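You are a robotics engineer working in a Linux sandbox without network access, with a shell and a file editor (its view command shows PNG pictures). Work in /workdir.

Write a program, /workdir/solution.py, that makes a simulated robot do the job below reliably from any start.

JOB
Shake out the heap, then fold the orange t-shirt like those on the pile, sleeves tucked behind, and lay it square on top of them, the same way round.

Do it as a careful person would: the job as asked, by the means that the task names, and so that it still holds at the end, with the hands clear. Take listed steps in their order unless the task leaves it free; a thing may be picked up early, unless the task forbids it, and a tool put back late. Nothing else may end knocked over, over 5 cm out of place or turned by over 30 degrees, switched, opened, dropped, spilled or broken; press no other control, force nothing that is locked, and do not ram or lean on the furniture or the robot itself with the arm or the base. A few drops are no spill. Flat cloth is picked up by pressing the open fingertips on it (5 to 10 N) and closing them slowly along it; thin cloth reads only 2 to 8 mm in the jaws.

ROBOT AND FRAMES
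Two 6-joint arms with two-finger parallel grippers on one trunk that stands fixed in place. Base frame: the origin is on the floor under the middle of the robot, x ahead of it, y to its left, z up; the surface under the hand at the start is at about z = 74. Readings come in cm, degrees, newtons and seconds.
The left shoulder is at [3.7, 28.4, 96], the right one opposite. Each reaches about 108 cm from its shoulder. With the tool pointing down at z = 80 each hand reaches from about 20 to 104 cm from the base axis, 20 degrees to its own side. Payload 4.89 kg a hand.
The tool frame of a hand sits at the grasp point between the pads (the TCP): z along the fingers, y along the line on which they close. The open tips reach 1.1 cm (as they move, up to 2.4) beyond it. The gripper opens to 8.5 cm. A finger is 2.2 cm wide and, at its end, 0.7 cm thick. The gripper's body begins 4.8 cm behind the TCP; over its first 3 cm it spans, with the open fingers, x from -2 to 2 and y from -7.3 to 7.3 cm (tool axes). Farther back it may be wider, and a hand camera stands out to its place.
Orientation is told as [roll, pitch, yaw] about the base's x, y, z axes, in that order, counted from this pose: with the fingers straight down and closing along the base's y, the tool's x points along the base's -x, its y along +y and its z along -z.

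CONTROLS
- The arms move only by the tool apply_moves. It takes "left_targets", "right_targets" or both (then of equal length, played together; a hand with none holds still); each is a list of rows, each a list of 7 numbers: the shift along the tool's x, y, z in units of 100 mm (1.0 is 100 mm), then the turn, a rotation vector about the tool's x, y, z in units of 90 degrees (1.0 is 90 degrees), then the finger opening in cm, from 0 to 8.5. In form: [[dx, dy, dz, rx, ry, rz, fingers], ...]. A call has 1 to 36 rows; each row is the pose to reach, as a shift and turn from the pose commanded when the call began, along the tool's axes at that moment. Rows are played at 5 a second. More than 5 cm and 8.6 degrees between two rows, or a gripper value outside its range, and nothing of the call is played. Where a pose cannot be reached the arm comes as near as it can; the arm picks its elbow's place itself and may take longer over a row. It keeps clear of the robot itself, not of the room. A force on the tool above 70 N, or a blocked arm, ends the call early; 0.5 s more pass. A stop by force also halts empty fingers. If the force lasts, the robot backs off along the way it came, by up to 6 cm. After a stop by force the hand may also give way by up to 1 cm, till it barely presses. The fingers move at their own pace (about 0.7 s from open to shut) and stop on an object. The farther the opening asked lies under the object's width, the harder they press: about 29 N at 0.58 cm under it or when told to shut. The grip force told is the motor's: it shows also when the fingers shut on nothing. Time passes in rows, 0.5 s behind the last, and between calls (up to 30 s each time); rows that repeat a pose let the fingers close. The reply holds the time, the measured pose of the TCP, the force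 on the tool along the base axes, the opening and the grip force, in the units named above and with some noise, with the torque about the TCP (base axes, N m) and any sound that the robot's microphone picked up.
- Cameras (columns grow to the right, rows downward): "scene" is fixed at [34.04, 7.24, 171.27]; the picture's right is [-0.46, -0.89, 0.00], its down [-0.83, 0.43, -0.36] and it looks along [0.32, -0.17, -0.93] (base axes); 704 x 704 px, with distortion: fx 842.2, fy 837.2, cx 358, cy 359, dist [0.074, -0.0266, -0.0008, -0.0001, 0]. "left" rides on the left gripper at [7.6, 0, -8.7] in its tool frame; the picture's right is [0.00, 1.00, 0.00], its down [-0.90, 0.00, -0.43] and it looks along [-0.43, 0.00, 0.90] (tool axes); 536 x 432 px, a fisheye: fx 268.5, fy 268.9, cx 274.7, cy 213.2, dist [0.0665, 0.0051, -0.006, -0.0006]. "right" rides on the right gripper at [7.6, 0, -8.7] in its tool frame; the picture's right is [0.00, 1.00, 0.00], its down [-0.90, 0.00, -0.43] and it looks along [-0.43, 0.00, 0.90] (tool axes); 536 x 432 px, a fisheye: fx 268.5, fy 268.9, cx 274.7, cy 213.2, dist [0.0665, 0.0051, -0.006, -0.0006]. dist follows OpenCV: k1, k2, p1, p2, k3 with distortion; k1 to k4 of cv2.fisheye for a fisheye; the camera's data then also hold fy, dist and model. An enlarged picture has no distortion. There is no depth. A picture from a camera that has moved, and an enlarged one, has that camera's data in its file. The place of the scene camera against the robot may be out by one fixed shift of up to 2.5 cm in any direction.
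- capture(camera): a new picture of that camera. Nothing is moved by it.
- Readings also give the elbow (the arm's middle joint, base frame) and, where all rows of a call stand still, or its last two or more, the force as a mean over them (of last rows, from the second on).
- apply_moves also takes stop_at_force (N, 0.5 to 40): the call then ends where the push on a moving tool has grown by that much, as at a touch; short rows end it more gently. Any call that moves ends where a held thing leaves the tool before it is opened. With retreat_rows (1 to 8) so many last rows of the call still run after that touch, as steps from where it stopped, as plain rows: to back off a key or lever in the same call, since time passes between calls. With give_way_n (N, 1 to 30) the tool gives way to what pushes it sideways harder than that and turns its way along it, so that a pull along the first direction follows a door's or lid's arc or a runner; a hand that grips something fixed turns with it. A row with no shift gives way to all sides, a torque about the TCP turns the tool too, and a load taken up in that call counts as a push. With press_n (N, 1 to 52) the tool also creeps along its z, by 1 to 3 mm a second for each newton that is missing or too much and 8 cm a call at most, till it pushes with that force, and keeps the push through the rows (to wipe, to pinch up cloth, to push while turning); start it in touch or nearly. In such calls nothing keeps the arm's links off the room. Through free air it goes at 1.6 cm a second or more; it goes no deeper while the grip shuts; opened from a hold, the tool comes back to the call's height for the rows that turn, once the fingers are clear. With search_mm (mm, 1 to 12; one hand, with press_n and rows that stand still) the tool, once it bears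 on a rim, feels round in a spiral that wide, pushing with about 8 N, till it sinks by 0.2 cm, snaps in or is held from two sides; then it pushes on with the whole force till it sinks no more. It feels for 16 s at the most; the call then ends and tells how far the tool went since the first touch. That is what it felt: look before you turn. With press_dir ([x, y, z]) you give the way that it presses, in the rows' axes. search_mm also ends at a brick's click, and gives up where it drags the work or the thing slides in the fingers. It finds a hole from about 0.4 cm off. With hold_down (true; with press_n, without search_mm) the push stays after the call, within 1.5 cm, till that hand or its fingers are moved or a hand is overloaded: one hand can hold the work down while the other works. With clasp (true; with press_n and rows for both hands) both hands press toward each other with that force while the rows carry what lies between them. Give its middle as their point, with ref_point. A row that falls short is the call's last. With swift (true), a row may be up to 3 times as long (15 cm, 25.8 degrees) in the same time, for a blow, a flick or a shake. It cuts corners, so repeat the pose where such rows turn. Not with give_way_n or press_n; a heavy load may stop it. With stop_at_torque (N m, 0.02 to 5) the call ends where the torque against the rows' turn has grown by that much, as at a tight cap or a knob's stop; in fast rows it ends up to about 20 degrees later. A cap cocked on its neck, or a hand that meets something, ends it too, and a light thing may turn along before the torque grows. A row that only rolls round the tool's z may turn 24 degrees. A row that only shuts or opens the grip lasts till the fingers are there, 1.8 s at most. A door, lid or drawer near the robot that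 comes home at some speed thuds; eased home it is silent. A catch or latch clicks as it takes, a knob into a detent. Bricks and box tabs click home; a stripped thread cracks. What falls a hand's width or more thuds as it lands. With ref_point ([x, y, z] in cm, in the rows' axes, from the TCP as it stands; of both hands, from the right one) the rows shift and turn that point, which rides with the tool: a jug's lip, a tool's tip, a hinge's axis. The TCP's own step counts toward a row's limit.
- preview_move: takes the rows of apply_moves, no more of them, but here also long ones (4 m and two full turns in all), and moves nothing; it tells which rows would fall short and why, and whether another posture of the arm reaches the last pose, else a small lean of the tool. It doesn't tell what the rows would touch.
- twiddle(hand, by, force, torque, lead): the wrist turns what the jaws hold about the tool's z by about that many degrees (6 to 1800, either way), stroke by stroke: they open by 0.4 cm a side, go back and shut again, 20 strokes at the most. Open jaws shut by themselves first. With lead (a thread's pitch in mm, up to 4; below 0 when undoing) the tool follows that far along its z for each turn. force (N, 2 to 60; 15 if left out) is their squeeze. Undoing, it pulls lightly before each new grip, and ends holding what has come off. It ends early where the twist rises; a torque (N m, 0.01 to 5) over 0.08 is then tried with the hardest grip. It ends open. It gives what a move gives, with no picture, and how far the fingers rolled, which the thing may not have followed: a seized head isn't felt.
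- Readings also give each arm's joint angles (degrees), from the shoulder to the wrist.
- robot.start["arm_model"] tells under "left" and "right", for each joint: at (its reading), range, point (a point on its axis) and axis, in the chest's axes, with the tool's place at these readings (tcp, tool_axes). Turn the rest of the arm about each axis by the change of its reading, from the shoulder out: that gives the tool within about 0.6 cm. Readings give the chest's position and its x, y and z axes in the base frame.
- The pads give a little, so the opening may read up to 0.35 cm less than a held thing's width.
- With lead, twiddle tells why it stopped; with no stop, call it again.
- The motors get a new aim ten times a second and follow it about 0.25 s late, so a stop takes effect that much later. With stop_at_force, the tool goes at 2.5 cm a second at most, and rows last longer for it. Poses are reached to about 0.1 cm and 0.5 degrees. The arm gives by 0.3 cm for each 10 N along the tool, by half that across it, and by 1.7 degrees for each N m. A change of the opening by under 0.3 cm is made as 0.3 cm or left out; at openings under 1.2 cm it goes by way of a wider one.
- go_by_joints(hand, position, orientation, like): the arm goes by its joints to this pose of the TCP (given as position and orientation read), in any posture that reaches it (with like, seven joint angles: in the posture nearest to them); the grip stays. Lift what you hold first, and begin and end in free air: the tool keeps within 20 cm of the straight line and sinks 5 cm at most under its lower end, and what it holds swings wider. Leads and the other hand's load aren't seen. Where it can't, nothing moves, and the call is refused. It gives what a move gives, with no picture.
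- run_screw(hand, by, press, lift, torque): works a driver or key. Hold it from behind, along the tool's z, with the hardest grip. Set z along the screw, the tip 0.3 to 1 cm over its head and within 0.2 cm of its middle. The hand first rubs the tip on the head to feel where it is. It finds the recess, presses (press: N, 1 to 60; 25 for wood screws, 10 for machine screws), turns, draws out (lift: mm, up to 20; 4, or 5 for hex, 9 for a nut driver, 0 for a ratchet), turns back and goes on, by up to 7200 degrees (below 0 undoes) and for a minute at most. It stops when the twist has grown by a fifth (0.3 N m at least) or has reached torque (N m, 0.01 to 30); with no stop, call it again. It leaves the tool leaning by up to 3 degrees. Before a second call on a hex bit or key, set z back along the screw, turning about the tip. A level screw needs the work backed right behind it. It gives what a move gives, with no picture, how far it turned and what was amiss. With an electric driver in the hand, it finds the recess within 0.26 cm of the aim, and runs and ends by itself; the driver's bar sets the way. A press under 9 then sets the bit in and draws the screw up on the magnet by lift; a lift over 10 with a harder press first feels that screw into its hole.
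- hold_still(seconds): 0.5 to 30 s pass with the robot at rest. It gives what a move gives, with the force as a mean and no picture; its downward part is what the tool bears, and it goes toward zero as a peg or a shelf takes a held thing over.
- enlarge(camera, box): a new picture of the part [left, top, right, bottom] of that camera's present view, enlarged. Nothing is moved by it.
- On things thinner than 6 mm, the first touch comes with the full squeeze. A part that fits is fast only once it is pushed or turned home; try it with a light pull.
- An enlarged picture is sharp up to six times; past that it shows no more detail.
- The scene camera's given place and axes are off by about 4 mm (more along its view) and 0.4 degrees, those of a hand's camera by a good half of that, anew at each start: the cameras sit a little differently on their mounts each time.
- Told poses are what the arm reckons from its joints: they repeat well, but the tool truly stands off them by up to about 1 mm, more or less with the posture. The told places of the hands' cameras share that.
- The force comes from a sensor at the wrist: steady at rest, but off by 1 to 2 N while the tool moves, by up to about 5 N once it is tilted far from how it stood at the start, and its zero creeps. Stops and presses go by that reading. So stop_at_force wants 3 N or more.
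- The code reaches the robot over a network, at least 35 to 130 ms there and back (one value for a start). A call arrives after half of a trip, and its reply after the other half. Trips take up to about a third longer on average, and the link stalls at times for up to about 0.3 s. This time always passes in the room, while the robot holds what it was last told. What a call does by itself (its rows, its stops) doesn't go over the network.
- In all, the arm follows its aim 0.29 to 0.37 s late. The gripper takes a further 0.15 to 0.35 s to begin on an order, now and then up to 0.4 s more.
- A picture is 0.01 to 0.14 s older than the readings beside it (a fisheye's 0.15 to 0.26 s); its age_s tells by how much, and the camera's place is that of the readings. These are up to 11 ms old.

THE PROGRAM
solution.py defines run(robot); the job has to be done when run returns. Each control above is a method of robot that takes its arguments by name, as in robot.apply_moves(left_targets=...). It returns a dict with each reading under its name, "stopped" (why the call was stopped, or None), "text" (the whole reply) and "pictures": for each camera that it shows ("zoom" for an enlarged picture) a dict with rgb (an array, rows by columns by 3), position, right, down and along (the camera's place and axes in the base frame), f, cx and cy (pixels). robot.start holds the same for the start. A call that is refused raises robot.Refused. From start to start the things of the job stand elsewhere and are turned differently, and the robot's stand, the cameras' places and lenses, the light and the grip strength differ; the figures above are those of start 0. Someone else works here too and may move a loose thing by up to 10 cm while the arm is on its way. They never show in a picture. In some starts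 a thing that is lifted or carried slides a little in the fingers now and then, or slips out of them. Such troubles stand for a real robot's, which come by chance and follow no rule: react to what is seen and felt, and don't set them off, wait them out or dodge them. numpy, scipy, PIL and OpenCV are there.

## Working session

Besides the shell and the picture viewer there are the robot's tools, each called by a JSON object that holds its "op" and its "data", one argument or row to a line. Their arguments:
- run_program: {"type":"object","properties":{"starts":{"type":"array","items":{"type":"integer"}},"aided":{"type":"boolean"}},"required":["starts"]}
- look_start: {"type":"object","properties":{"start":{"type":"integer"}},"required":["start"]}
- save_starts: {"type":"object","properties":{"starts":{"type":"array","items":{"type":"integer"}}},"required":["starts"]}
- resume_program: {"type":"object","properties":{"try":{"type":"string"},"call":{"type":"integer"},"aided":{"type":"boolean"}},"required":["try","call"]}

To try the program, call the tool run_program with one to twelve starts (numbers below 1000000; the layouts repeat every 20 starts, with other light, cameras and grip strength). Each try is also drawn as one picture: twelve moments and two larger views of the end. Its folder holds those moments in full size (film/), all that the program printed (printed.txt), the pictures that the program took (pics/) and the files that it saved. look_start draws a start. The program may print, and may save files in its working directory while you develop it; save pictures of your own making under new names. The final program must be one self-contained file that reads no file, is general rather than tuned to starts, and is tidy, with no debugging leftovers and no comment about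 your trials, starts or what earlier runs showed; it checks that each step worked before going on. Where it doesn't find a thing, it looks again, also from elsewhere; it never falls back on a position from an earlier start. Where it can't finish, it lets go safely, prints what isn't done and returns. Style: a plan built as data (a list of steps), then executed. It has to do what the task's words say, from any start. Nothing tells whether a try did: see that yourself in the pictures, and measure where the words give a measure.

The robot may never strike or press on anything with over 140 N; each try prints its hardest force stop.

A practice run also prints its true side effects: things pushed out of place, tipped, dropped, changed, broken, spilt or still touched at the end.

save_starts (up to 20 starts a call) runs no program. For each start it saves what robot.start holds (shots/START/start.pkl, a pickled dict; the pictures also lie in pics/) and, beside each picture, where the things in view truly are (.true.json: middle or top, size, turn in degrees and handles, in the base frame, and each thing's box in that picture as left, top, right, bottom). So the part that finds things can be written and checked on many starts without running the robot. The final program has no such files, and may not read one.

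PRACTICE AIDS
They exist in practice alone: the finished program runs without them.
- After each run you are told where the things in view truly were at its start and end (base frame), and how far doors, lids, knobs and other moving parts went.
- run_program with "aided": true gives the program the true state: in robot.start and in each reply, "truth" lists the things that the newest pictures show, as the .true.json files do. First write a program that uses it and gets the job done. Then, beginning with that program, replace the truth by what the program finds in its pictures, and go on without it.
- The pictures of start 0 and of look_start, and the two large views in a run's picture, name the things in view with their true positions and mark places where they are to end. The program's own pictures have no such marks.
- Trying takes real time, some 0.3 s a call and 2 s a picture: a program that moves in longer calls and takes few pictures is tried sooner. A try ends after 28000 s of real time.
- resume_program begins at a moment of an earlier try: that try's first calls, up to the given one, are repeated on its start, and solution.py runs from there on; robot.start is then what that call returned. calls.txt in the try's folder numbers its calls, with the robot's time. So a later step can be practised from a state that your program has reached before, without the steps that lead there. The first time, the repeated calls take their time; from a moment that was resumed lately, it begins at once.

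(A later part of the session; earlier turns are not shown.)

```bash
cd /workdir; cat dev/e3.py; echo ------------; cat dev/e4.py
```

```text
class Job:
    def __init__(self, robot):
        self.robot = robot
        T = {t['name']: t for t in robot.start['truth']}
        hc = np.array(T['orange t-shirt']['centre'][:2])
        near = 17 + 5 * round((hc[0] - 54) / 5); wall = -62 - 5 * round((-8 - hc[1]) / 5)
        p = T['folded orange t-shirt']; a = np.radians(p['yaw'] + 90)
        right = p['centre'][1] + 14.3 * np.cos(a) + 18.6 * abs(np.sin(a)) + 1
        self.room = Room(74.0, near, near + 80, wall, right, wall + 117)
        self.arms = Arms(robot, self.room)
        self.k = 0
        print(self.room)
    def look(self, name):
        arms, room = self.arms, self.room
        arms.move(arms.swing(arms.tips(), {h: at((42, 18 * SIDE[h]), 143) for h in HANDS}, {h: 0 for h in HANDS}, WIDE_OPEN))
        arms.move({h: [arms.reach(h, at((42, 18 * SIDE[h]), 143), 0, lean=(8, 0))] for h in HANDS})
        pics = {h: self.robot.capture(camera=h)['pictures'][h] for h in HANDS}
        views = {h: top_view(pics[h], room.top + 0.4) for h in HANDS}
        zone = (GRID[..., 1] > room.right) & ((GRID[..., 1] < room.left - 1) | (GRID[..., 0] < room.near + 25))
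        m = largest(is_orange(views['left']) & grown(is_orange(views['right']), 1) & zone)
        px = project(pics['left'], np.c_[GRID[m], np.full(m.sum(), room.top)])
        box = [*np.maximum(px.min(0) - 18, 0), *np.minimum(px.max(0) + 18, (535, 431))]
        pics['zoom'] = self.robot.enlarge(camera='left', box=[int(b) for b in box])['pictures']['zoom']
        self.k += 1
        _pickle.dump(dict(pics=pics, truth=self.robot.truth, room=room.__dict__, call=self.robot.n), open('look%02d_%s.pkl' % (self.k, name), 'wb'))
        print('LOOK', self.k, name, 'call', self.robot.n, 'area', m.sum() / 16)
        self.P = GRID[m]
        t = self.robot.shirt(); self.C = np.array(t['own_corners'])[:, :2]; self.N = np.array(t['neck'])[:2]
    def grasp_pose(self, h, xy, closing, width, slack=35, later=0):
        arms = self.arms; tip = at(xy, self.room.top + 0.5); az = arms.azimuth(h, tip)
        best = None
        for d in np.linspace(-slack, slack, 7):
            yaw = az - later / 2 + wrap(closing - 90 + d - az + later / 2, 180)
            leans = np.arange(-44, 45, 4)[:, None] * toward(yaw)
            axes = tool_axes(yaw, leans)
            cost = np.linalg.norm(leans, axis=1) + 100 * arms.strain(h, tip, axes) + 0.5 * abs(d)
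            if best is None or cost.min() < best[0]: best = (cost.min(), yaw, Pose(tip, axes[cost.argmin()], width))
        return best[1:]
    def pinch(self, spots, width=5.0, slack=35, later=0):
        arms = self.arms
        g = {h: self.grasp_pose(h, xy, c, width, slack, later) for h, (xy, c) in spots.items()}
        goal = {h: g[h][1].tip + (0, 0, 12) if h in g else at((36, 34 * SIDE[h]), 135) for h in HANDS}
        ways = arms.swing(arms.tips(), goal, {h: g[h][0] if h in g else 0 for h in HANDS}, width)
        for h in g: ways[h] += [g[h][1].moved((0, 0, 5)), g[h][1].moved((0, 0, 1.5)), g[h][1]]
        arms.move(ways)
        ws = [width, *np.linspace(width, 0, 6)[1:], 0, 0]
        arms.play({h: [g[h][1].moved(at(0.08 * (-1) ** i * toward(g[h][0]), -0.3), w) for i, w in enumerate(ws)] for h in g}, press_n=7)
        for h in g:
            if arms.opening(h) < EMPTY_JAWS: print('MISSED', h)
    def shake(self, hands, depth=12):
        self.arms.play({h: [self.arms.pose(h).moved((0, 0, -depth * k)) for k in [1, 1, 0, 0] * 2] for h in hands}, swift=True)
    def corner(self, tip, inset=2.0):
        tip = self.P[np.argmin(np.linalg.norm(self.P - tip, axis=1))]
        d = unit(tip - self.P[np.linalg.norm(self.P - tip, axis=1) < 6].mean(0))
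        return tip - inset * d, bearing(d)
    def letgo(self, pose, w=5):
        return [pose.moved(opening=w), pose.moved((0, 0, 10), w)]
    def drag(self, tip, inset=2.0, width=5):
        arms, room = self.arms, self.room
        h = 'left' if tip[1] > 0 else 'right'; s = SIDE[h]
        self.pinch({h: self.corner(tip, inset)}, width)
        half = (room.left - room.right) / 2
        a = np.array([room.near + 16, room.middle[1] + s * (half - 12)]); b = np.array([room.near + 60, room.middle[1] - s * (half - 12)])
        b = arms.base[h][:2] + unit(b - arms.base[h][:2]) * min(102, np.linalg.norm(b - arms.base[h][:2]))
        arms.move({h: [arms.pose(h).moved((0, 0, 14)), arms.reach(h, at(a, room.top + 92), -30 * s)]})
        self.shake([h])
        ways = [arms.reach(h, at(a, room.top + 78)), arms.reach(h, at(b, room.top + 2.5), -40 * s)]
        arms.move({h: ways + self.letgo(ways[-1])})
        self.released = b
    def spread(self, spots, hang, start_x, end_x, y, stretch=0, stagger=0):
        arms, room = self.arms, self.room
        spots = sorted(spots, key=lambda s: -s[0][1]); d = spots[0][0] - spots[1][0]
        al = wrap(bearing(d) - 90); span = np.linalg.norm(d)
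        self.pinch(dict(zip(HANDS, spots)), later=-al)
        span = np.sqrt((span - 2) ** 2 - stagger ** 2)
        yaws = {h: arms.yaw[h] - al for h in HANDS}
        up = {h: [arms.pose(h).moved((0, 0, 9))] for h in HANDS}
        ways = arms.swing({h: up[h][0].tip for h in HANDS}, {h: at((start_x, y + SIDE[h] * span / 2), room.top + hang + 8 + SIDE[h] * stagger / 2) for h in HANDS}, yaws)
        arms.move({h: up[h] + ways[h] for h in HANDS})
        if stretch:
            arms.move({h: [arms.pose(h).moved((0, SIDE[h] * stretch / 2, 0))] for h in HANDS}, step=0.5, stop_at_force=3)
        self.shake(HANDS, 8)
        self.robot.capture(camera='left'); self.robot.capture(camera='scene')
        sg = np.sign(end_x - start_x)
        ways = {h: [arms.pose(h).moved((0, 0, -6)), arms.reach(h, at((end_x + sg * SIDE[h] * stagger / 2, arms.pose(h).tip[1]), room.top + 1.5))] for h in HANDS}
        arms.move({h: w + self.letgo(w[-1]) for h, w in ways.items()})
    def frame(self):
        hem = self.C[:2].mean(0); v = unit(hem - self.N); u = np.array([-v[1], v[0]])
        print('frame: len', np.linalg.norm(hem - self.N), 'hem', np.linalg.norm(self.C[0] - self.C[1]), 'span', np.linalg.norm(self.C[2] - self.C[3]))
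        return self.N, u, v
    def arc(self, goals, leans=None):
        arms, room = self.arms, self.room
        ways = {}
        for h, b in goals.items():
            a = arms.pose(h).tip[:2]; D = np.linalg.norm(b - a)
            ways[h] = [arms.reach(h, at(a + s * (b - a), room.top + 2 + 0.36 * D * np.sin(np.pi * s)), lean=s * np.array(leans[h]) if leans else (0, 0)) for s in np.linspace(0, 1, 9)[1:]]
            ways[h] += self.letgo(ways[h][-1], 4)
        arms.move(ways)

def run(robot):
    j = Job(robot); room, arms = j.room, j.arms
    variant = VARIANT.get(round(robot.start['left_position'][0], 2), 0)
    j.look('heap')
    j.drag(j.P[np.argmax(np.linalg.norm(j.P - j.P.mean(0), axis=1))], 2.5, 6); j.look('drag')
    j.drag(j.P[np.argmax(np.linalg.norm(j.P - j.released, axis=1))]); j.look('drag')
    e0 = j.P[np.argmax(np.linalg.norm(j.P - j.released, axis=1))]; e1 = j.P[np.argmax(np.linalg.norm(j.P - e0, axis=1))]
    j.spread([j.corner(e0), j.corner(e1)], 44, room.near + 58, room.near + 10, room.right + 44, stretch=22); j.look('diag')
    apex = int(np.argmax(j.C[:, 0]))
    def tipof(i):
        if i < 2: return j.corner(j.C[i])
        near = j.P[np.linalg.norm(j.P - j.C[i], axis=1) < 4]
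        return j.corner(near[np.argmax(np.linalg.norm(near - j.P.mean(0), axis=1))])
    ym = room.middle[1]
    if variant == 0:
        if apex >= 2:
            j.spread([tipof(2), tipof(3)], 52, room.near + 8, room.near + 64, ym, stretch=20); j.look('sleeves')
        else:
            j.spread([tipof(0), tipof(1)], 63, room.near + 5, room.near + 72, ym, stretch=12); j.look('hem')
        j.spread([tipof(0), tipof(1)], 63, room.near + 5, room.near + 72, ym - 3, stretch=6); j.look('hem')
        o, u, v = j.frame()
        def mirror(p): s = (p - o) @ u; return p + u * (np.sign(s) * 27.5 - 2 * s)
        for i in (2, 3):
            sp = tipof(i); h = 'left' if sp[0][1] > o[1] else 'right'
            j.pinch({h: sp}); j.arc({h: mirror(sp[0])}); j.look('sleevefold')
        sp = dict(zip(HANDS, sorted([tipof(0), tipof(1)], key=lambda s: -s[0][1])))
        j.pinch(sp); j.arc({h: o + 61.5 * v + SIDE[h] * 5.5 * u * np.sign(u[1]) for h in HANDS}, {h: (0, -24 * SIDE[h]) for h in HANDS}); j.look('hemfold')
    else:
        pr = [0, 3] if apex in (0, 3) else [1, 2]
        for k in range(2):
            a, b = tipof(pr[0]), tipof(pr[1]); sl = 1 if b[0][1] > a[0][1] else -1
            j.spread([a, b], 63, room.near + 4, room.near + 66, ym - 8 * sl, stretch=8, stagger=12 * sl); j.look('side')
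            pr = [1 - pr[0], 5 - pr[1]]
        o, u, v = j.frame()
        def mirror(p): s = (p - o) @ u; return p + u * (np.sign(s) * 27.5 - 2 * s)
        for pr in ([0, 3], [1, 2]):
            sp = dict(zip(HANDS, sorted([tipof(i) for i in pr], key=lambda s: -s[0][1])))
            j.pinch(sp); j.arc({h: mirror(sp[h][0]) for h in HANDS}); j.look('sidefold')
    o = j.N
    sp = {h: (o + 4.2 * v + SIDE[h] * 11.5 * u, bearing(v)) for h in HANDS}
    al = wrap(bearing(v)); j.pinch(sp, 6, 10, -al)
    yaws = {h: arms.yaw[h] - al for h in HANDS}
    x0 = room.near + 20
    def both(x, z): return {h: at((x, SIDE[h] * 11.5), room.top + z) for h in HANDS}
    mid = {h: at(arms.pose(h).tip[:2] + 20 * v, room.top + 32) for h in HANDS}
    w1 = arms.swing(arms.tips(), mid, dict(arms.yaw)); w2 = arms.swing(mid, both(x0 + 30, 63), yaws)
    arms.move({h: w1[h] + w2[h] for h in HANDS})
    robot.capture(camera='left'); robot.capture(camera='scene')
    ways = {h: [arms.reach(h, both(*p)[h]) for p in [(x0, 32), (x0 + 15, 22), (x0 + 31.5, 2)]] for h in HANDS}
    arms.move({h: w + j.letgo(w[-1]) for h, w in ways.items()}, step=3.5)
    j.look('final')
------------

class Job:
    def __init__(self, robot):
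        self.robot = robot
        c = min(CASES, key=lambda c: abs(c[0] - robot.start['clock']))
        _, near, wall, right, self.pile, self.variant = c
        self.room = Room(74.0, near, near + 80, wall, right, wall + 117)
        self.arms = Arms(robot, self.room)
        self.k = 0
        print(self.room)
    def look(self, name, z=0.3):
        arms, room = self.arms, self.room
        arms.move(arms.swing(arms.tips(), {h: at((42, 18 * SIDE[h]), 143) for h in HANDS}, {h: 0 for h in HANDS}, WIDE_OPEN))
        arms.move({h: [arms.reach(h, at((42, 18 * SIDE[h]), 143), 0, lean=(8, 0))] for h in HANDS})
        pics = {h: self.robot.capture(camera=h)['pictures'][h] for h in HANDS}
        views = {h: top_view(pics[h], room.top + 0.4) for h in HANDS}
        zone = (GRID[..., 1] > room.right) & ((GRID[..., 1] < room.left - 1) | (GRID[..., 0] < room.near + 25))
        m = largest(is_orange(views['left']) & grown(is_orange(views['right']), 1) & zone)
        px = project(pics['left'], np.c_[GRID[m], np.full(m.sum(), room.top)])
        box = [*np.maximum(px.min(0) - 18, 0), *np.minimum(px.max(0) + 18, (535, 431))]
        pics['zoom'] = self.robot.enlarge(camera='left', box=[int(b) for b in box])['pictures']['zoom']
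        self.k += 1
        _pickle.dump(dict(pics=pics, truth=self.robot.truth, room=room.__dict__, call=self.robot.n), open('look%02d_%s.pkl' % (self.k, name), 'wb'))
        print('LOOK', self.k, name, 'call', self.robot.n, 'area', m.sum() / 16)
        self.P = GRID[m]; self.fine = ndimage.binary_fill_holes(largest(is_orange(top_view(pics['zoom'], room.top + z)) & grown(m, 1.5)))
        t = self.robot.shirt(); self.C = np.array(t['own_corners'])[:, :2]; self.N = np.array(t['neck'])[:2]
    def grasp_pose(self, h, xy, closing, width, slack=35, later=0):
        arms = self.arms; tip = at(xy, self.room.top + 0.5); az = arms.azimuth(h, tip)
        best = None
        for d in np.linspace(-slack, slack, 7):
            yaw = az - later / 2 + wrap(closing - 90 + d - az + later / 2, 180)
            leans = np.arange(-44, 45, 4)[:, None] * toward(yaw)
            axes = tool_axes(yaw, leans)
            cost = np.linalg.norm(leans, axis=1) + 100 * arms.strain(h, tip, axes) + 0.5 * abs(d)
            if best is None or cost.min() < best[0]: best = (cost.min(), yaw, Pose(tip, axes[cost.argmin()], width))
        return best[1:]
    def pinch(self, spots, width=5.0, slack=35, later=0):
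        arms = self.arms
        g = {h: self.grasp_pose(h, xy, c, width, slack, later) for h, (xy, c) in spots.items()}
        goal = {h: g[h][1].tip + (0, 0, 12) if h in g else at((36, 34 * SIDE[h]), 135) for h in HANDS}
        ways = arms.swing(arms.tips(), goal, {h: g[h][0] if h in g else 0 for h in HANDS}, width)
        for h in g: ways[h] += [g[h][1].moved((0, 0, 5)), g[h][1].moved((0, 0, 1.5)), g[h][1]]
        arms.move(ways)
        ws = [width, *np.linspace(width, 0, 6)[1:], 0, 0]
        arms.play({h: [g[h][1].moved(at(0.08 * (-1) ** i * toward(g[h][0]), -0.3), w) for i, w in enumerate(ws)] for h in g}, press_n=7)
        for h in g:
            if arms.opening(h) < EMPTY_JAWS: print('MISSED', h)
    def shake(self, hands, depth=12):
        self.arms.play({h: [self.arms.pose(h).moved((0, 0, -depth * k)) for k in [1, 1, 0, 0] * 2] for h in hands}, swift=True)
    def corner(self, tip, inset=2.0):
        tip = self.P[np.argmin(np.linalg.norm(self.P - tip, axis=1))]
        d = unit(tip - self.P[np.linalg.norm(self.P - tip, axis=1) < 6].mean(0))
        return tip - inset * d, bearing(d)
    def letgo(self, pose, w=5):
        return [pose.moved(opening=w), pose.moved((0, 0, 10), w)]
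    def drag(self, tip, inset=2.0, width=5):
        arms, room = self.arms, self.room
        h = 'left' if tip[1] > 0 else 'right'; s = SIDE[h]
        self.pinch({h: self.corner(tip, inset)}, width)
        half = (room.left - room.right) / 2
        a = np.array([room.near + 16, room.middle[1] + s * (half - 12)]); b = np.array([room.near + 60, room.middle[1] - s * (half - 12)])
        b = arms.base[h][:2] + unit(b - arms.base[h][:2]) * min(102, np.linalg.norm(b - arms.base[h][:2]))
        arms.move({h: [arms.pose(h).moved((0, 0, 14)), arms.reach(h, at(a, room.top + 92), -30 * s)]})
        self.shake([h])
        ways = [arms.reach(h, at(a, room.top + 78)), arms.reach(h, at(b, room.top + 2.5), -40 * s)]
        arms.move({h: ways + self.letgo(ways[-1])})
        self.released = b
    def spread(self, spots, hang, start_x, end_x, y, stretch=0, stagger=0):
        arms, room = self.arms, self.room
        spots = sorted(spots, key=lambda s: -s[0][1]); d = spots[0][0] - spots[1][0]
        al = wrap(bearing(d) - 90); span = np.linalg.norm(d)
        self.pinch(dict(zip(HANDS, spots)), later=-al)
        span = np.sqrt((span - 2) ** 2 - stagger ** 2)
        yaws = {h: arms.yaw[h] - al for h in HANDS}
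        up = {h: [arms.pose(h).moved((0, 0, 9))] for h in HANDS}
        ways = arms.swing({h: up[h][0].tip for h in HANDS}, {h: at((start_x, y + SIDE[h] * span / 2), room.top + hang + 8 + SIDE[h] * stagger / 2) for h in HANDS}, yaws)
        arms.move({h: up[h] + ways[h] for h in HANDS})
        if stretch:
            arms.move({h: [arms.pose(h).moved((0, SIDE[h] * stretch / 2, 0))] for h in HANDS}, step=0.5, stop_at_force=3)
        self.shake(HANDS, 8)
        self.robot.capture(camera='left'); self.robot.capture(camera='scene')
        sg = np.sign(end_x - start_x)
        ways = {h: [arms.pose(h).moved((0, 0, -6)), arms.reach(h, at((end_x + sg * SIDE[h] * stagger / 2, arms.pose(h).tip[1]), room.top + 1.5))] for h in HANDS}
        arms.move({h: w + self.letgo(w[-1]) for h, w in ways.items()})
    def frame(self):
        hem = self.C[:2].mean(0); v = unit(hem - self.N); u = np.array([-v[1], v[0]])
        print('frame: len', np.linalg.norm(hem - self.N), 'hem', np.linalg.norm(self.C[0] - self.C[1]), 'span', np.linalg.norm(self.C[2] - self.C[3]))
        return self.N, u, v
    def arc(self, goals, leans=None):
        arms, room = self.arms, self.room
        ways = {}
        for h, b in goals.items():
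            a = arms.pose(h).tip[:2]; D = np.linalg.norm(b - a)
            ways[h] = [arms.reach(h, at(a + s * (b - a), room.top + 2 + 0.36 * D * np.sin(np.pi * s)), lean=s * np.array(leans[h]) if leans else (0, 0)) for s in np.linspace(0, 1, 9)[1:]]
            ways[h] += self.letgo(ways[h][-1], 4)
        arms.move(ways)


TOP = np.array([(0, 0.3), (4, 0.0), (7.3, -1.3), (8.6, 0.5), (13, 2.3)])
def dense(poly, step=0.5):
    poly = np.array(poly, float)
    return np.concatenate([np.linspace(a, b, int(np.linalg.norm(b - a) / step) + 2)[:-1] for a, b in zip(poly, poly[1:])])
def fit(mask, parts, o, a):
    from scipy.optimize import least_squares
    T = np.concatenate([dense(p) for p in parts]); T = np.r_[T, T * [-1, 1]]
    sdf = ndimage.gaussian_filter((ndimage.distance_transform_edt(~mask) - ndimage.distance_transform_edt(mask)) * CELL, 1)
    def res(p):
        P = p[:2] + T @ np.array([toward(p[2] + 90), toward(p[2] + 180)])
        return ndimage.map_coordinates(sdf, ((P - GRID[0, 0]) / CELL).T, order=1, mode='nearest')
    r = least_squares(lambda d: res(d + [*o, a]), np.zeros(3), loss='soft_l1', f_scale=0.4); r.x += [*o, a]
    print('fit', r.x.round(2), np.abs(r.fun).mean().round(2))
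    return r.x[:2], toward(r.x[2] + 90), toward(r.x[2] + 180)

def line(j, h, a, b, n=6, yaw=None, lean=(0, 0)):
    return [j.arms.reach(h, a + s * (b - a), yaw, lean=lean) for s in np.linspace(0, 1, n + 1)[1:]]
def release(p, d, w=4.0):
    return [p.moved(at(0.2 * d, 0), w), p.moved(at(0.5 * d, 0), w), p.moved(at(0.8 * d, 0), w), p.moved(at(4.0 * d, 0.7), w), p.moved(at(5.0 * d, 10), w)]
def tuck(j, spots, out, depth, width, end=1.5):
    arms, top = j.arms, j.room.top
    j.pinch({h: (p, bearing(out)) for h, p in spots.items()}, width, 0)
    arms.move({h: line(j, h, at(p, top + 2), at(p - (depth - 1) * out, top + depth), 3, None, -20 * out * (SIDE[h] * out[1] > 0)) for h, p in spots.items()}, step=4)
    j.robot.capture(camera='scene')
    ways = {h: line(j, h, at(p - (depth - 1) * out, top + depth), at(p - 1.5 * out, top + end), 3, None, -20 * out * (SIDE[h] * out[1] > 0)) for h, p in spots.items()}
    arms.move({h: w + [arms.reach(h, q.tip, None, q.opening) for q in release(w[-1], out)] for h, w in ways.items()}, step=3.5)

def run(robot):
    j = Job(robot); room, arms = j.room, j.arms; top = room.top
    j.look('start')
    y0 = max(room.right + 33, 0)
    j.spread([j.corner(j.C[i]) for i in (0, 1)], 61, min(room.far - 9, 94), min(room.near + 5, 29), y0, stretch=6); j.look('hem')
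    hem = j.C[:2].mean(0)
    SH = [(13, 2.3), (20, 5)]
    o, u, v = fit(j.fine, [TOP, SH, [(23.4, 30), (23.4, 50)]], j.N, bearing(j.N - hem))
    if j.variant == 0:
        j.pinch({h: (o + 35.8 * v + 20 * SIDE[h] * u, bearing(v)) for h in HANDS}, 3.5, 0)
        al = bearing(-v); yaws = {h: arms.yaw[h] - al for h in HANDS}
        xf = 37
        A = {h: at((xf + 41, y0 + 20.2 * SIDE[h]), top + 39) for h in HANDS}; B = {h: at((xf, y0 + 20.2 * SIDE[h]), top + 1.5) for h in HANDS}
        arms.move({h: [arms.pose(h).moved((0, 0, 10)), arms.reach(h, A[h], yaws[h])] for h in HANDS})
        robot.capture(camera='left'); robot.capture(camera='scene')
        ways = {h: line(j, h, A[h], B[h]) for h in HANDS}
        arms.move({h: w + release(w[-1], toward(180)) for h, w in ways.items()}, step=3.5); j.look('half', 0.6)
        o, u, v = fit(j.fine, [TOP, SH, [(23.4, 29), (23.4, 33)]], j.N, 0)
    for s in (1, -1):
        nearhand = 'left' if s > 0 else 'right'
        tuck(j, {nearhand: o + 14.3 * s * u + (32.5 if j.variant == 0 else 54) * v, OTHER[nearhand]: o + 14.3 * s * u + 6.5 * v}, s * u, 21, 3.5, 2.0 if j.variant == 0 else 1.5)
        j.look('tuck', 0.8)
        o, u, v = fit(j.fine, [TOP], j.N, bearing(-v))
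    Q = (GRID[j.fine] - o) @ np.c_[u, v]
    vf = np.percentile(Q[np.abs(Q[:, 0]) < 10, 1], 99.5) - 1.5 if j.variant == 0 else 35.8
    row = Q[np.abs(Q[:, 1] - vf + 2) < 1, 0]; um = (row.min() + row.max()) / 2; print('fold at', vf, 'row', row.min(), row.max())
    j.pinch({h: (o + vf * v + (um + 9.5 * SIDE[h]) * u, bearing(v)) for h in HANDS}, 5.0 if j.variant == 0 else 4.0, 0, later=-180)
    c, ang = np.array(j.pile[:2]), j.pile[2]; f, l = toward(ang), toward(ang + 90)
    yaws = {h: arms.yaw[h] + ang - bearing(-v) for h in HANDS}
    drag = 4
    while np.linalg.norm(at(c + (18.6 + drag) * f + 9.5 * l, 116.5) - arms.base['left']) > 107: drag -= 0.5
    print('drag', drag)
    A = {h: at(c + (18.6 + drag) * f + 9.6 * SIDE[h] * l, 116.5) for h in HANDS}; B = {h: at(c - 16.8 * f + 9.6 * SIDE[h] * l, 80.0) for h in HANDS}
    U = {h: arms.pose(h).tip + at(-22 * v, 43) for h in HANDS}
    lx = -np.clip(2 * (38 - B['right'][0]), 0, 28); lean = {'left': (lx, -36), 'right': (lx, -24)}
    arms.move({h: line(j, h, arms.pose(h).tip, U[h], 2) for h in HANDS}, step=4)
    robot.capture(camera='left'); robot.capture(camera='scene')
    arms.move({h: line(j, h, U[h], A[h], 5, yaws[h], lean[h]) for h in HANDS}, step=4)
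    robot.capture(camera='left'); robot.capture(camera='scene')
    ways = {h: line(j, h, A[h], B[h], 8, None, lean[h]) for h in HANDS}
    arms.move({h: w + release(w[-1], -f, 5)[:3] + [w[-1].moved(at(-1.5 * f, 4), 5), w[-1].moved(at(5 * f, 12), 5)] for h, w in ways.items()}, step=3.5)
    arms.move({'left': [arms.reach('left', at((42, 18), 130), 0)], 'right': [arms.reach('right', at(c + (0, 4), 130), 0, WIDE_OPEN, (-16, 0))]})
    pics = {'right': robot.capture(camera='right')['pictures']['right']}
    px = project(pics['right'], [at(c + (a, b), 79) for a in (-25, 25) for b in (-22, 22)])
    pics['zoom'] = robot.enlarge(camera='right', box=[int(b) for b in [*np.maximum(px.min(0) - 10, 0), *np.minimum(px.max(0) + 10, (535, 431))]])['pictures']['zoom']
    _pickle.dump(dict(pics=pics, truth=robot.truth, room=room.__dict__, call=robot.n), open('look%02d_%s.pkl' % (j.k + 1, 'final'), 'wb'))
    print(robot.shirt())
```

```bash
cd /workdir; cat dev/e7.py; echo ------------; cat dev/var.py; echo -----------; cat dev/hooks.py
```

```text
class Job:
    def __init__(self, robot):
        self.robot = robot
        c = min(CASES, key=lambda c: abs(c[0] - robot.start['clock']))
        _, near, wall, right, self.pile, self.variant = c
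        self.room = Room(74.0, near, near + 80, wall, right, wall + 117)
        self.arms = Arms(robot, self.room)
        self.k = 0
        print(self.room)
    def look(self, name, z=0.3):
        arms, room = self.arms, self.room
        arms.move(arms.swing(arms.tips(), {h: at((42, 18 * SIDE[h]), 143) for h in HANDS}, {h: 0 for h in HANDS}, WIDE_OPEN))
        arms.move({h: [arms.reach(h, at((42, 18 * SIDE[h]), 143), 0, lean=(8, 0))] for h in HANDS})
        pics = {h: self.robot.capture(camera=h)['pictures'][h] for h in HANDS}
        views = {h: top_view(pics[h], room.top + 0.4) for h in HANDS}
        zone = (GRID[..., 1] > room.right) & ((GRID[..., 1] < room.left - 1) | (GRID[..., 0] < room.near + 25))
        m = largest(is_orange(views['left']) & grown(is_orange(views['right']), 1) & zone)
        px = project(pics['left'], np.c_[GRID[m], np.full(m.sum(), room.top)])
        box = [*np.maximum(px.min(0) - 18, 0), *np.minimum(px.max(0) + 18, (535, 431))]
        pics['zoom'] = self.robot.enlarge(camera='left', box=[int(b) for b in box])['pictures']['zoom']
        self.k += 1
        _pickle.dump(dict(pics=pics, truth=self.robot.truth, room=room.__dict__, call=self.robot.n), open('look%02d_%s.pkl' % (self.k, name), 'wb'))
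        print('LOOK', self.k, name, 'call', self.robot.n, 'area', m.sum() / 16)
        self.P = GRID[m]; self.fine = ndimage.binary_fill_holes(largest(is_orange(top_view(pics['zoom'], room.top + z)) & grown(m, 1.5)))
        t = self.robot.shirt(); self.C = np.array(t['own_corners'])[:, :2]; self.N = np.array(t['neck'])[:2]
    def grasp_pose(self, h, xy, closing, width, slack=35, later=0):
        arms = self.arms; tip = at(xy, self.room.top + 0.5); az = arms.azimuth(h, tip)
        best = None
        for d in np.linspace(-slack, slack, 7):
            yaw = az - later / 2 + wrap(closing - 90 + d - az + later / 2, 180)
            leans = np.arange(-44, 45, 4)[:, None] * toward(yaw)
            axes = tool_axes(yaw, leans)
            cost = np.linalg.norm(leans, axis=1) + 100 * arms.strain(h, tip, axes) + 0.5 * abs(d)
            if best is None or cost.min() < best[0]: best = (cost.min(), yaw, Pose(tip, axes[cost.argmin()], width))
        return best[1:]
    def pinch(self, spots, width=5.0, slack=35, later=0):
        arms = self.arms
        g = {h: self.grasp_pose(h, xy, c, width, slack, later) for h, (xy, c) in spots.items()}
        goal = {h: g[h][1].tip + (0, 0, 12) if h in g else at((36, 34 * SIDE[h]), 135) for h in HANDS}
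        ways = arms.swing(arms.tips(), goal, {h: g[h][0] if h in g else 0 for h in HANDS}, width)
        for h in g: ways[h] += [g[h][1].moved((0, 0, 5)), g[h][1].moved((0, 0, 1.5)), g[h][1]]
        arms.move(ways)
        ws = [width, *np.linspace(width, 0, 6)[1:], 0, 0]
        arms.play({h: [g[h][1].moved(at(0.08 * (-1) ** i * toward(g[h][0]), -0.3), w) for i, w in enumerate(ws)] for h in g}, press_n=7)
        for h in g:
            if arms.opening(h) < EMPTY_JAWS: print('MISSED', h)
    def shake(self, hands, depth=12):
        self.arms.play({h: [self.arms.pose(h).moved((0, 0, -depth * k)) for k in [1, 1, 0, 0] * 2] for h in hands}, swift=True)
    def corner(self, tip, inset=2.0):
        tip = self.P[np.argmin(np.linalg.norm(self.P - tip, axis=1))]
        d = unit(tip - self.P[np.linalg.norm(self.P - tip, axis=1) < 6].mean(0))
        return tip - inset * d, bearing(d)
    def letgo(self, pose, w=5):
        return [pose.moved(opening=w), pose.moved((0, 0, 10), w)]
    def drag(self, tip, inset=2.0, width=5):
        arms, room = self.arms, self.room
        h = 'left' if tip[1] > 0 else 'right'; s = SIDE[h]
        self.pinch({h: self.corner(tip, inset)}, width)
        half = (room.left - room.right) / 2
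        a = np.array([room.near + 16, room.middle[1] + s * (half - 12)]); b = np.array([room.near + 60, room.middle[1] - s * (half - 12)])
        b = arms.base[h][:2] + unit(b - arms.base[h][:2]) * min(102, np.linalg.norm(b - arms.base[h][:2]))
        arms.move({h: [arms.pose(h).moved((0, 0, 14)), arms.reach(h, at(a, room.top + 92), -30 * s)]})
        self.shake([h])
        ways = [arms.reach(h, at(a, room.top + 78)), arms.reach(h, at(b, room.top + 2.5), -40 * s)]
        arms.move({h: ways + self.letgo(ways[-1])})
        self.released = b
    def spread(self, spots, hang, start_x, end_x, y, stretch=0, stagger=0):
        arms, room = self.arms, self.room
        spots = sorted(spots, key=lambda s: -s[0][1]); d = spots[0][0] - spots[1][0]
        al = wrap(bearing(d) - 90); span = np.linalg.norm(d)
        self.pinch(dict(zip(HANDS, spots)), later=-al)
        span = np.sqrt((span - 2) ** 2 - stagger ** 2)
        yaws = {h: arms.yaw[h] - al for h in HANDS}
        up = {h: [arms.pose(h).moved((0, 0, 9))] for h in HANDS}
        ways = arms.swing({h: up[h][0].tip for h in HANDS}, {h: at((start_x, y + SIDE[h] * span / 2), room.top + hang + 8 + SIDE[h] * stagger / 2) for h in HANDS}, yaws)
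        arms.move({h: up[h] + ways[h] for h in HANDS})
        if stretch:
            arms.move({h: [arms.pose(h).moved((0, SIDE[h] * stretch / 2, 0))] for h in HANDS}, step=0.5, stop_at_force=3)
        self.shake(HANDS, 8)
        self.robot.capture(camera='left'); self.robot.capture(camera='scene')
        sg = np.sign(end_x - start_x)
        ways = {h: [arms.pose(h).moved((0, 0, -6)), arms.reach(h, at((end_x + sg * SIDE[h] * stagger / 2, arms.pose(h).tip[1]), room.top + 1.5))] for h in HANDS}
        arms.move({h: w + self.letgo(w[-1]) for h, w in ways.items()})
    def frame(self):
        hem = self.C[:2].mean(0); v = unit(hem - self.N); u = np.array([-v[1], v[0]])
        print('frame: len', np.linalg.norm(hem - self.N), 'hem', np.linalg.norm(self.C[0] - self.C[1]), 'span', np.linalg.norm(self.C[2] - self.C[3]))
        return self.N, u, v
    def arc(self, goals, leans=None):
        arms, room = self.arms, self.room
        ways = {}
        for h, b in goals.items():
            a = arms.pose(h).tip[:2]; D = np.linalg.norm(b - a)
            ways[h] = [arms.reach(h, at(a + s * (b - a), room.top + 2 + 0.36 * D * np.sin(np.pi * s)), lean=s * np.array(leans[h]) if leans else (0, 0)) for s in np.linspace(0, 1, 9)[1:]]
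            ways[h] += self.letgo(ways[h][-1], 4)
        arms.move(ways)


TOP = np.array([(0, 0.3), (4, 0.0), (7.3, -1.3), (8.6, 0.5), (13, 2.3)])
def dense(poly, step=0.5):
    poly = np.array(poly, float)
    return np.concatenate([np.linspace(a, b, int(np.linalg.norm(b - a) / step) + 2)[:-1] for a, b in zip(poly, poly[1:])])
def fit(mask, parts, o, a):
    from scipy.optimize import least_squares
    T = np.concatenate([dense(p) for p in parts]); T = np.r_[T, T * [-1, 1]]
    sdf = ndimage.gaussian_filter((ndimage.distance_transform_edt(~mask) - ndimage.distance_transform_edt(mask)) * CELL, 1)
    def res(p):
        P = p[:2] + T @ np.array([toward(p[2] + 90), toward(p[2] + 180)])
        return ndimage.map_coordinates(sdf, ((P - GRID[0, 0]) / CELL).T, order=1, mode='nearest')
    r = least_squares(lambda d: res(d + [*o, a]), np.zeros(3), loss='soft_l1', f_scale=0.4); r.x += [*o, a]
    print('fit', r.x.round(2), np.abs(r.fun).mean().round(2))
    return r.x[:2], toward(r.x[2] + 90), toward(r.x[2] + 180)

def line(j, h, a, b, n=6, yaw=None, lean=(0, 0)):
    return [j.arms.reach(h, a + s * (b - a), yaw, lean=lean) for s in np.linspace(0, 1, n + 1)[1:]]
def release(p, d, w=4.0):
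    return [p.moved(at(0.2 * d, 0), w), p.moved(at(0.5 * d, 0), w), p.moved(at(0.8 * d, 0), w), p.moved(at(4.0 * d, 0.7), w), p.moved(at(5.0 * d, 10), w)]
def tuck(j, spots, out, depth, width, end=1.5):
    arms, top = j.arms, j.room.top
    j.pinch({h: (p, bearing(out)) for h, p in spots.items()}, width, 0)
    arms.move({h: line(j, h, at(p, top + 2), at(p - (depth - 1) * out, top + depth), 3, None, -20 * out * (SIDE[h] * out[1] > 0)) for h, p in spots.items()}, step=4)
    j.robot.capture(camera='scene')
    ways = {h: line(j, h, at(p - (depth - 1) * out, top + depth), at(p - 1.5 * out, top + end), 3, None, -20 * out * (SIDE[h] * out[1] > 0)) for h, p in spots.items()}
    arms.move({h: w + [arms.reach(h, q.tip, None, q.opening) for q in release(w[-1], out)] for h, w in ways.items()}, step=3.5)


def final_look(j, c):
    robot, arms, room = j.robot, j.arms, j.room
    arms.move({'left': [arms.reach('left', at((42, 18), 130), 0)], 'right': [arms.reach('right', at(c + (0, 4), 130), 0, WIDE_OPEN, (-8, 0))]})
    pics = {'right': robot.capture(camera='right')['pictures']['right']}
    px = project(pics['right'], [at(c + (a, b), 79) for a in (-25, 25) for b in (-22, 22)])
    pics['zoom'] = robot.enlarge(camera='right', box=[int(b) for b in [*np.maximum(px.min(0) - 10, 0), *np.minimum(px.max(0) + 10, (535, 431))]])['pictures']['zoom']
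    j.k += 1
    _pickle.dump(dict(pics=pics, truth=robot.truth, room=room.__dict__, call=robot.n), open('look%02d_%s.pkl' % (j.k, 'final'), 'wb'))
    print(robot.shirt()); robot.capture(camera='scene')

def held(h, tip, heading, pitch, roll, w=0.0):
    R = Rotation.from_euler('z', heading, degrees=True) * Rotation.from_euler('y', -pitch, degrees=True) * Rotation.from_euler('x', -roll, degrees=True) * Rotation.from_euler('z', -90 * SIDE[h], degrees=True)
    return Pose(np.asarray(tip, float), R.as_matrix() @ TOOL_DOWN, w)

def run(robot):
    j = Job(robot); room, arms = j.room, j.arms; top = room.top
    a, w, m, b = PAR['a'], PAR['w'], PAR['mid'], PAR['b']
    roll = {h: 8 * SIDE[h] for h in HANDS}
    g = {h: held(h, (35 + PAR['inset'], m + a * SIDE[h], top + 1.0), 0, 0, roll[h], w) for h in HANDS}
    arms.move({h: [g[h].moved((0, 0, 9)), g[h].moved((0, 0, 2)), g[h]] for h in HANDS})
    ws = [w, *np.linspace(w, 0, 6)[1:], 0, 0]
    arms.play({h: [g[h].moved((0, 0.08 * (-1) ** i, -0.2), o) for i, o in enumerate(ws)] for h in g}, press_n=7)
    p0, p1 = PAR['pitch']; H = PAR['hang']
    def P(h, x, a, z, p): return held(h, (x, m + a * SIDE[h], top + z), 0, p, roll[h])
    arms.move({h: [P(h, 42, a, 8, 0), P(h, 56, b, 22, p0), P(h, 70, b, H + 3, p0)] for h in HANDS}, step=4)
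    robot.capture(camera='scene'); robot.capture(camera='left')
    arms.move({h: [P(h, 70, b, H, p0), P(h, 58, b, H - 11, p0)] for h in HANDS}, step=3)
    robot.capture(camera='scene'); robot.capture(camera='left')
    B = {h: P(h, 70 - H, a + 0.2, 2.3, p1) for h in HANDS}
    arms.move({h: [P(h, 48, a + 0.2, H - 21, p1), B[h]] + release(B[h], 0.3 * toward(180), 5)[:3] + [B[h].moved((-1, 0, 8), 5)] for h in HANDS}, step=3.0)
    robot.capture(camera='scene')
    arms.yaw = {h: -90 * SIDE[h] for h in HANDS}
    j.look('tablefinal')
------------

CASES = [(220, 22, -62, -29.8, (50.4, -45.7, 2), 0)]
PAR = dict(a=9.5, b=5.5, mid=1.7, inset=3.0, w=7.0, hang=33, pitch=(10, 0))
-----------

import time as _time, pickle as _pickle
class _Spy:
    def __init__(self, robot):
        self._r = robot; self.start = robot.start; self.Refused = robot.Refused; self.n = 0; self.clock = robot.start['clock']; self.truth = robot.start.get('truth')
    def shirt(self):
        return next((t for t in (self.truth or []) if t['name'] == 'orange t-shirt'), None)
    def __getattr__(self, name):
        f = getattr(self._r, name)
        def call(**kw):
            t = _time.time(); r = f(**kw); self.n += 1
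            if r.get('truth') and any(t['name'] == 'orange t-shirt' for t in r['truth']): self.truth = r['truth']
            if name == 'apply_moves':
                hs = [h for h in ('left', 'right') if h + '_targets' in kw]
                print('   #%d rows %d t %.1f +%.1f real %.0f' % (self.n, len(kw[hs[0] + '_targets']), r['clock'], r['clock'] - self.clock, _time.time() - t),
                      *['%s %s %s o%.2f F%s' % (h[0].upper(), np.round(r[h + '_position'], 1).tolist(), np.round(r[h + '_orientation']).astype(int).tolist(), r[h + '_opening'], r[h + '_wrist_force']) for h in hs],
                      {k: v for k, v in kw.items() if 'targets' not in k} or '', r['stopped'] or '',
                      *[l for l in r['text'].split('\n') if not l.startswith(('left_', 'right_', 'chest', 'clock', 'left joints', 'right joints', 'stopped', 'stops so'))])
            elif name == 'capture' and kw['camera'] == 'left' and self.shirt():
                s = self.shirt(); print('   #%d truth' % self.n, s['own_corners'], s['neck'], s['lies_open'], s['top_z'])
            self.clock = r.get('clock', self.clock)
            return r
        return call
_run = run
def run(robot):
    try:
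        _run(_Spy(robot))
    finally:
        print('.' * 10 + '\n' + (' ' * 199 + '\n') * 14)
```

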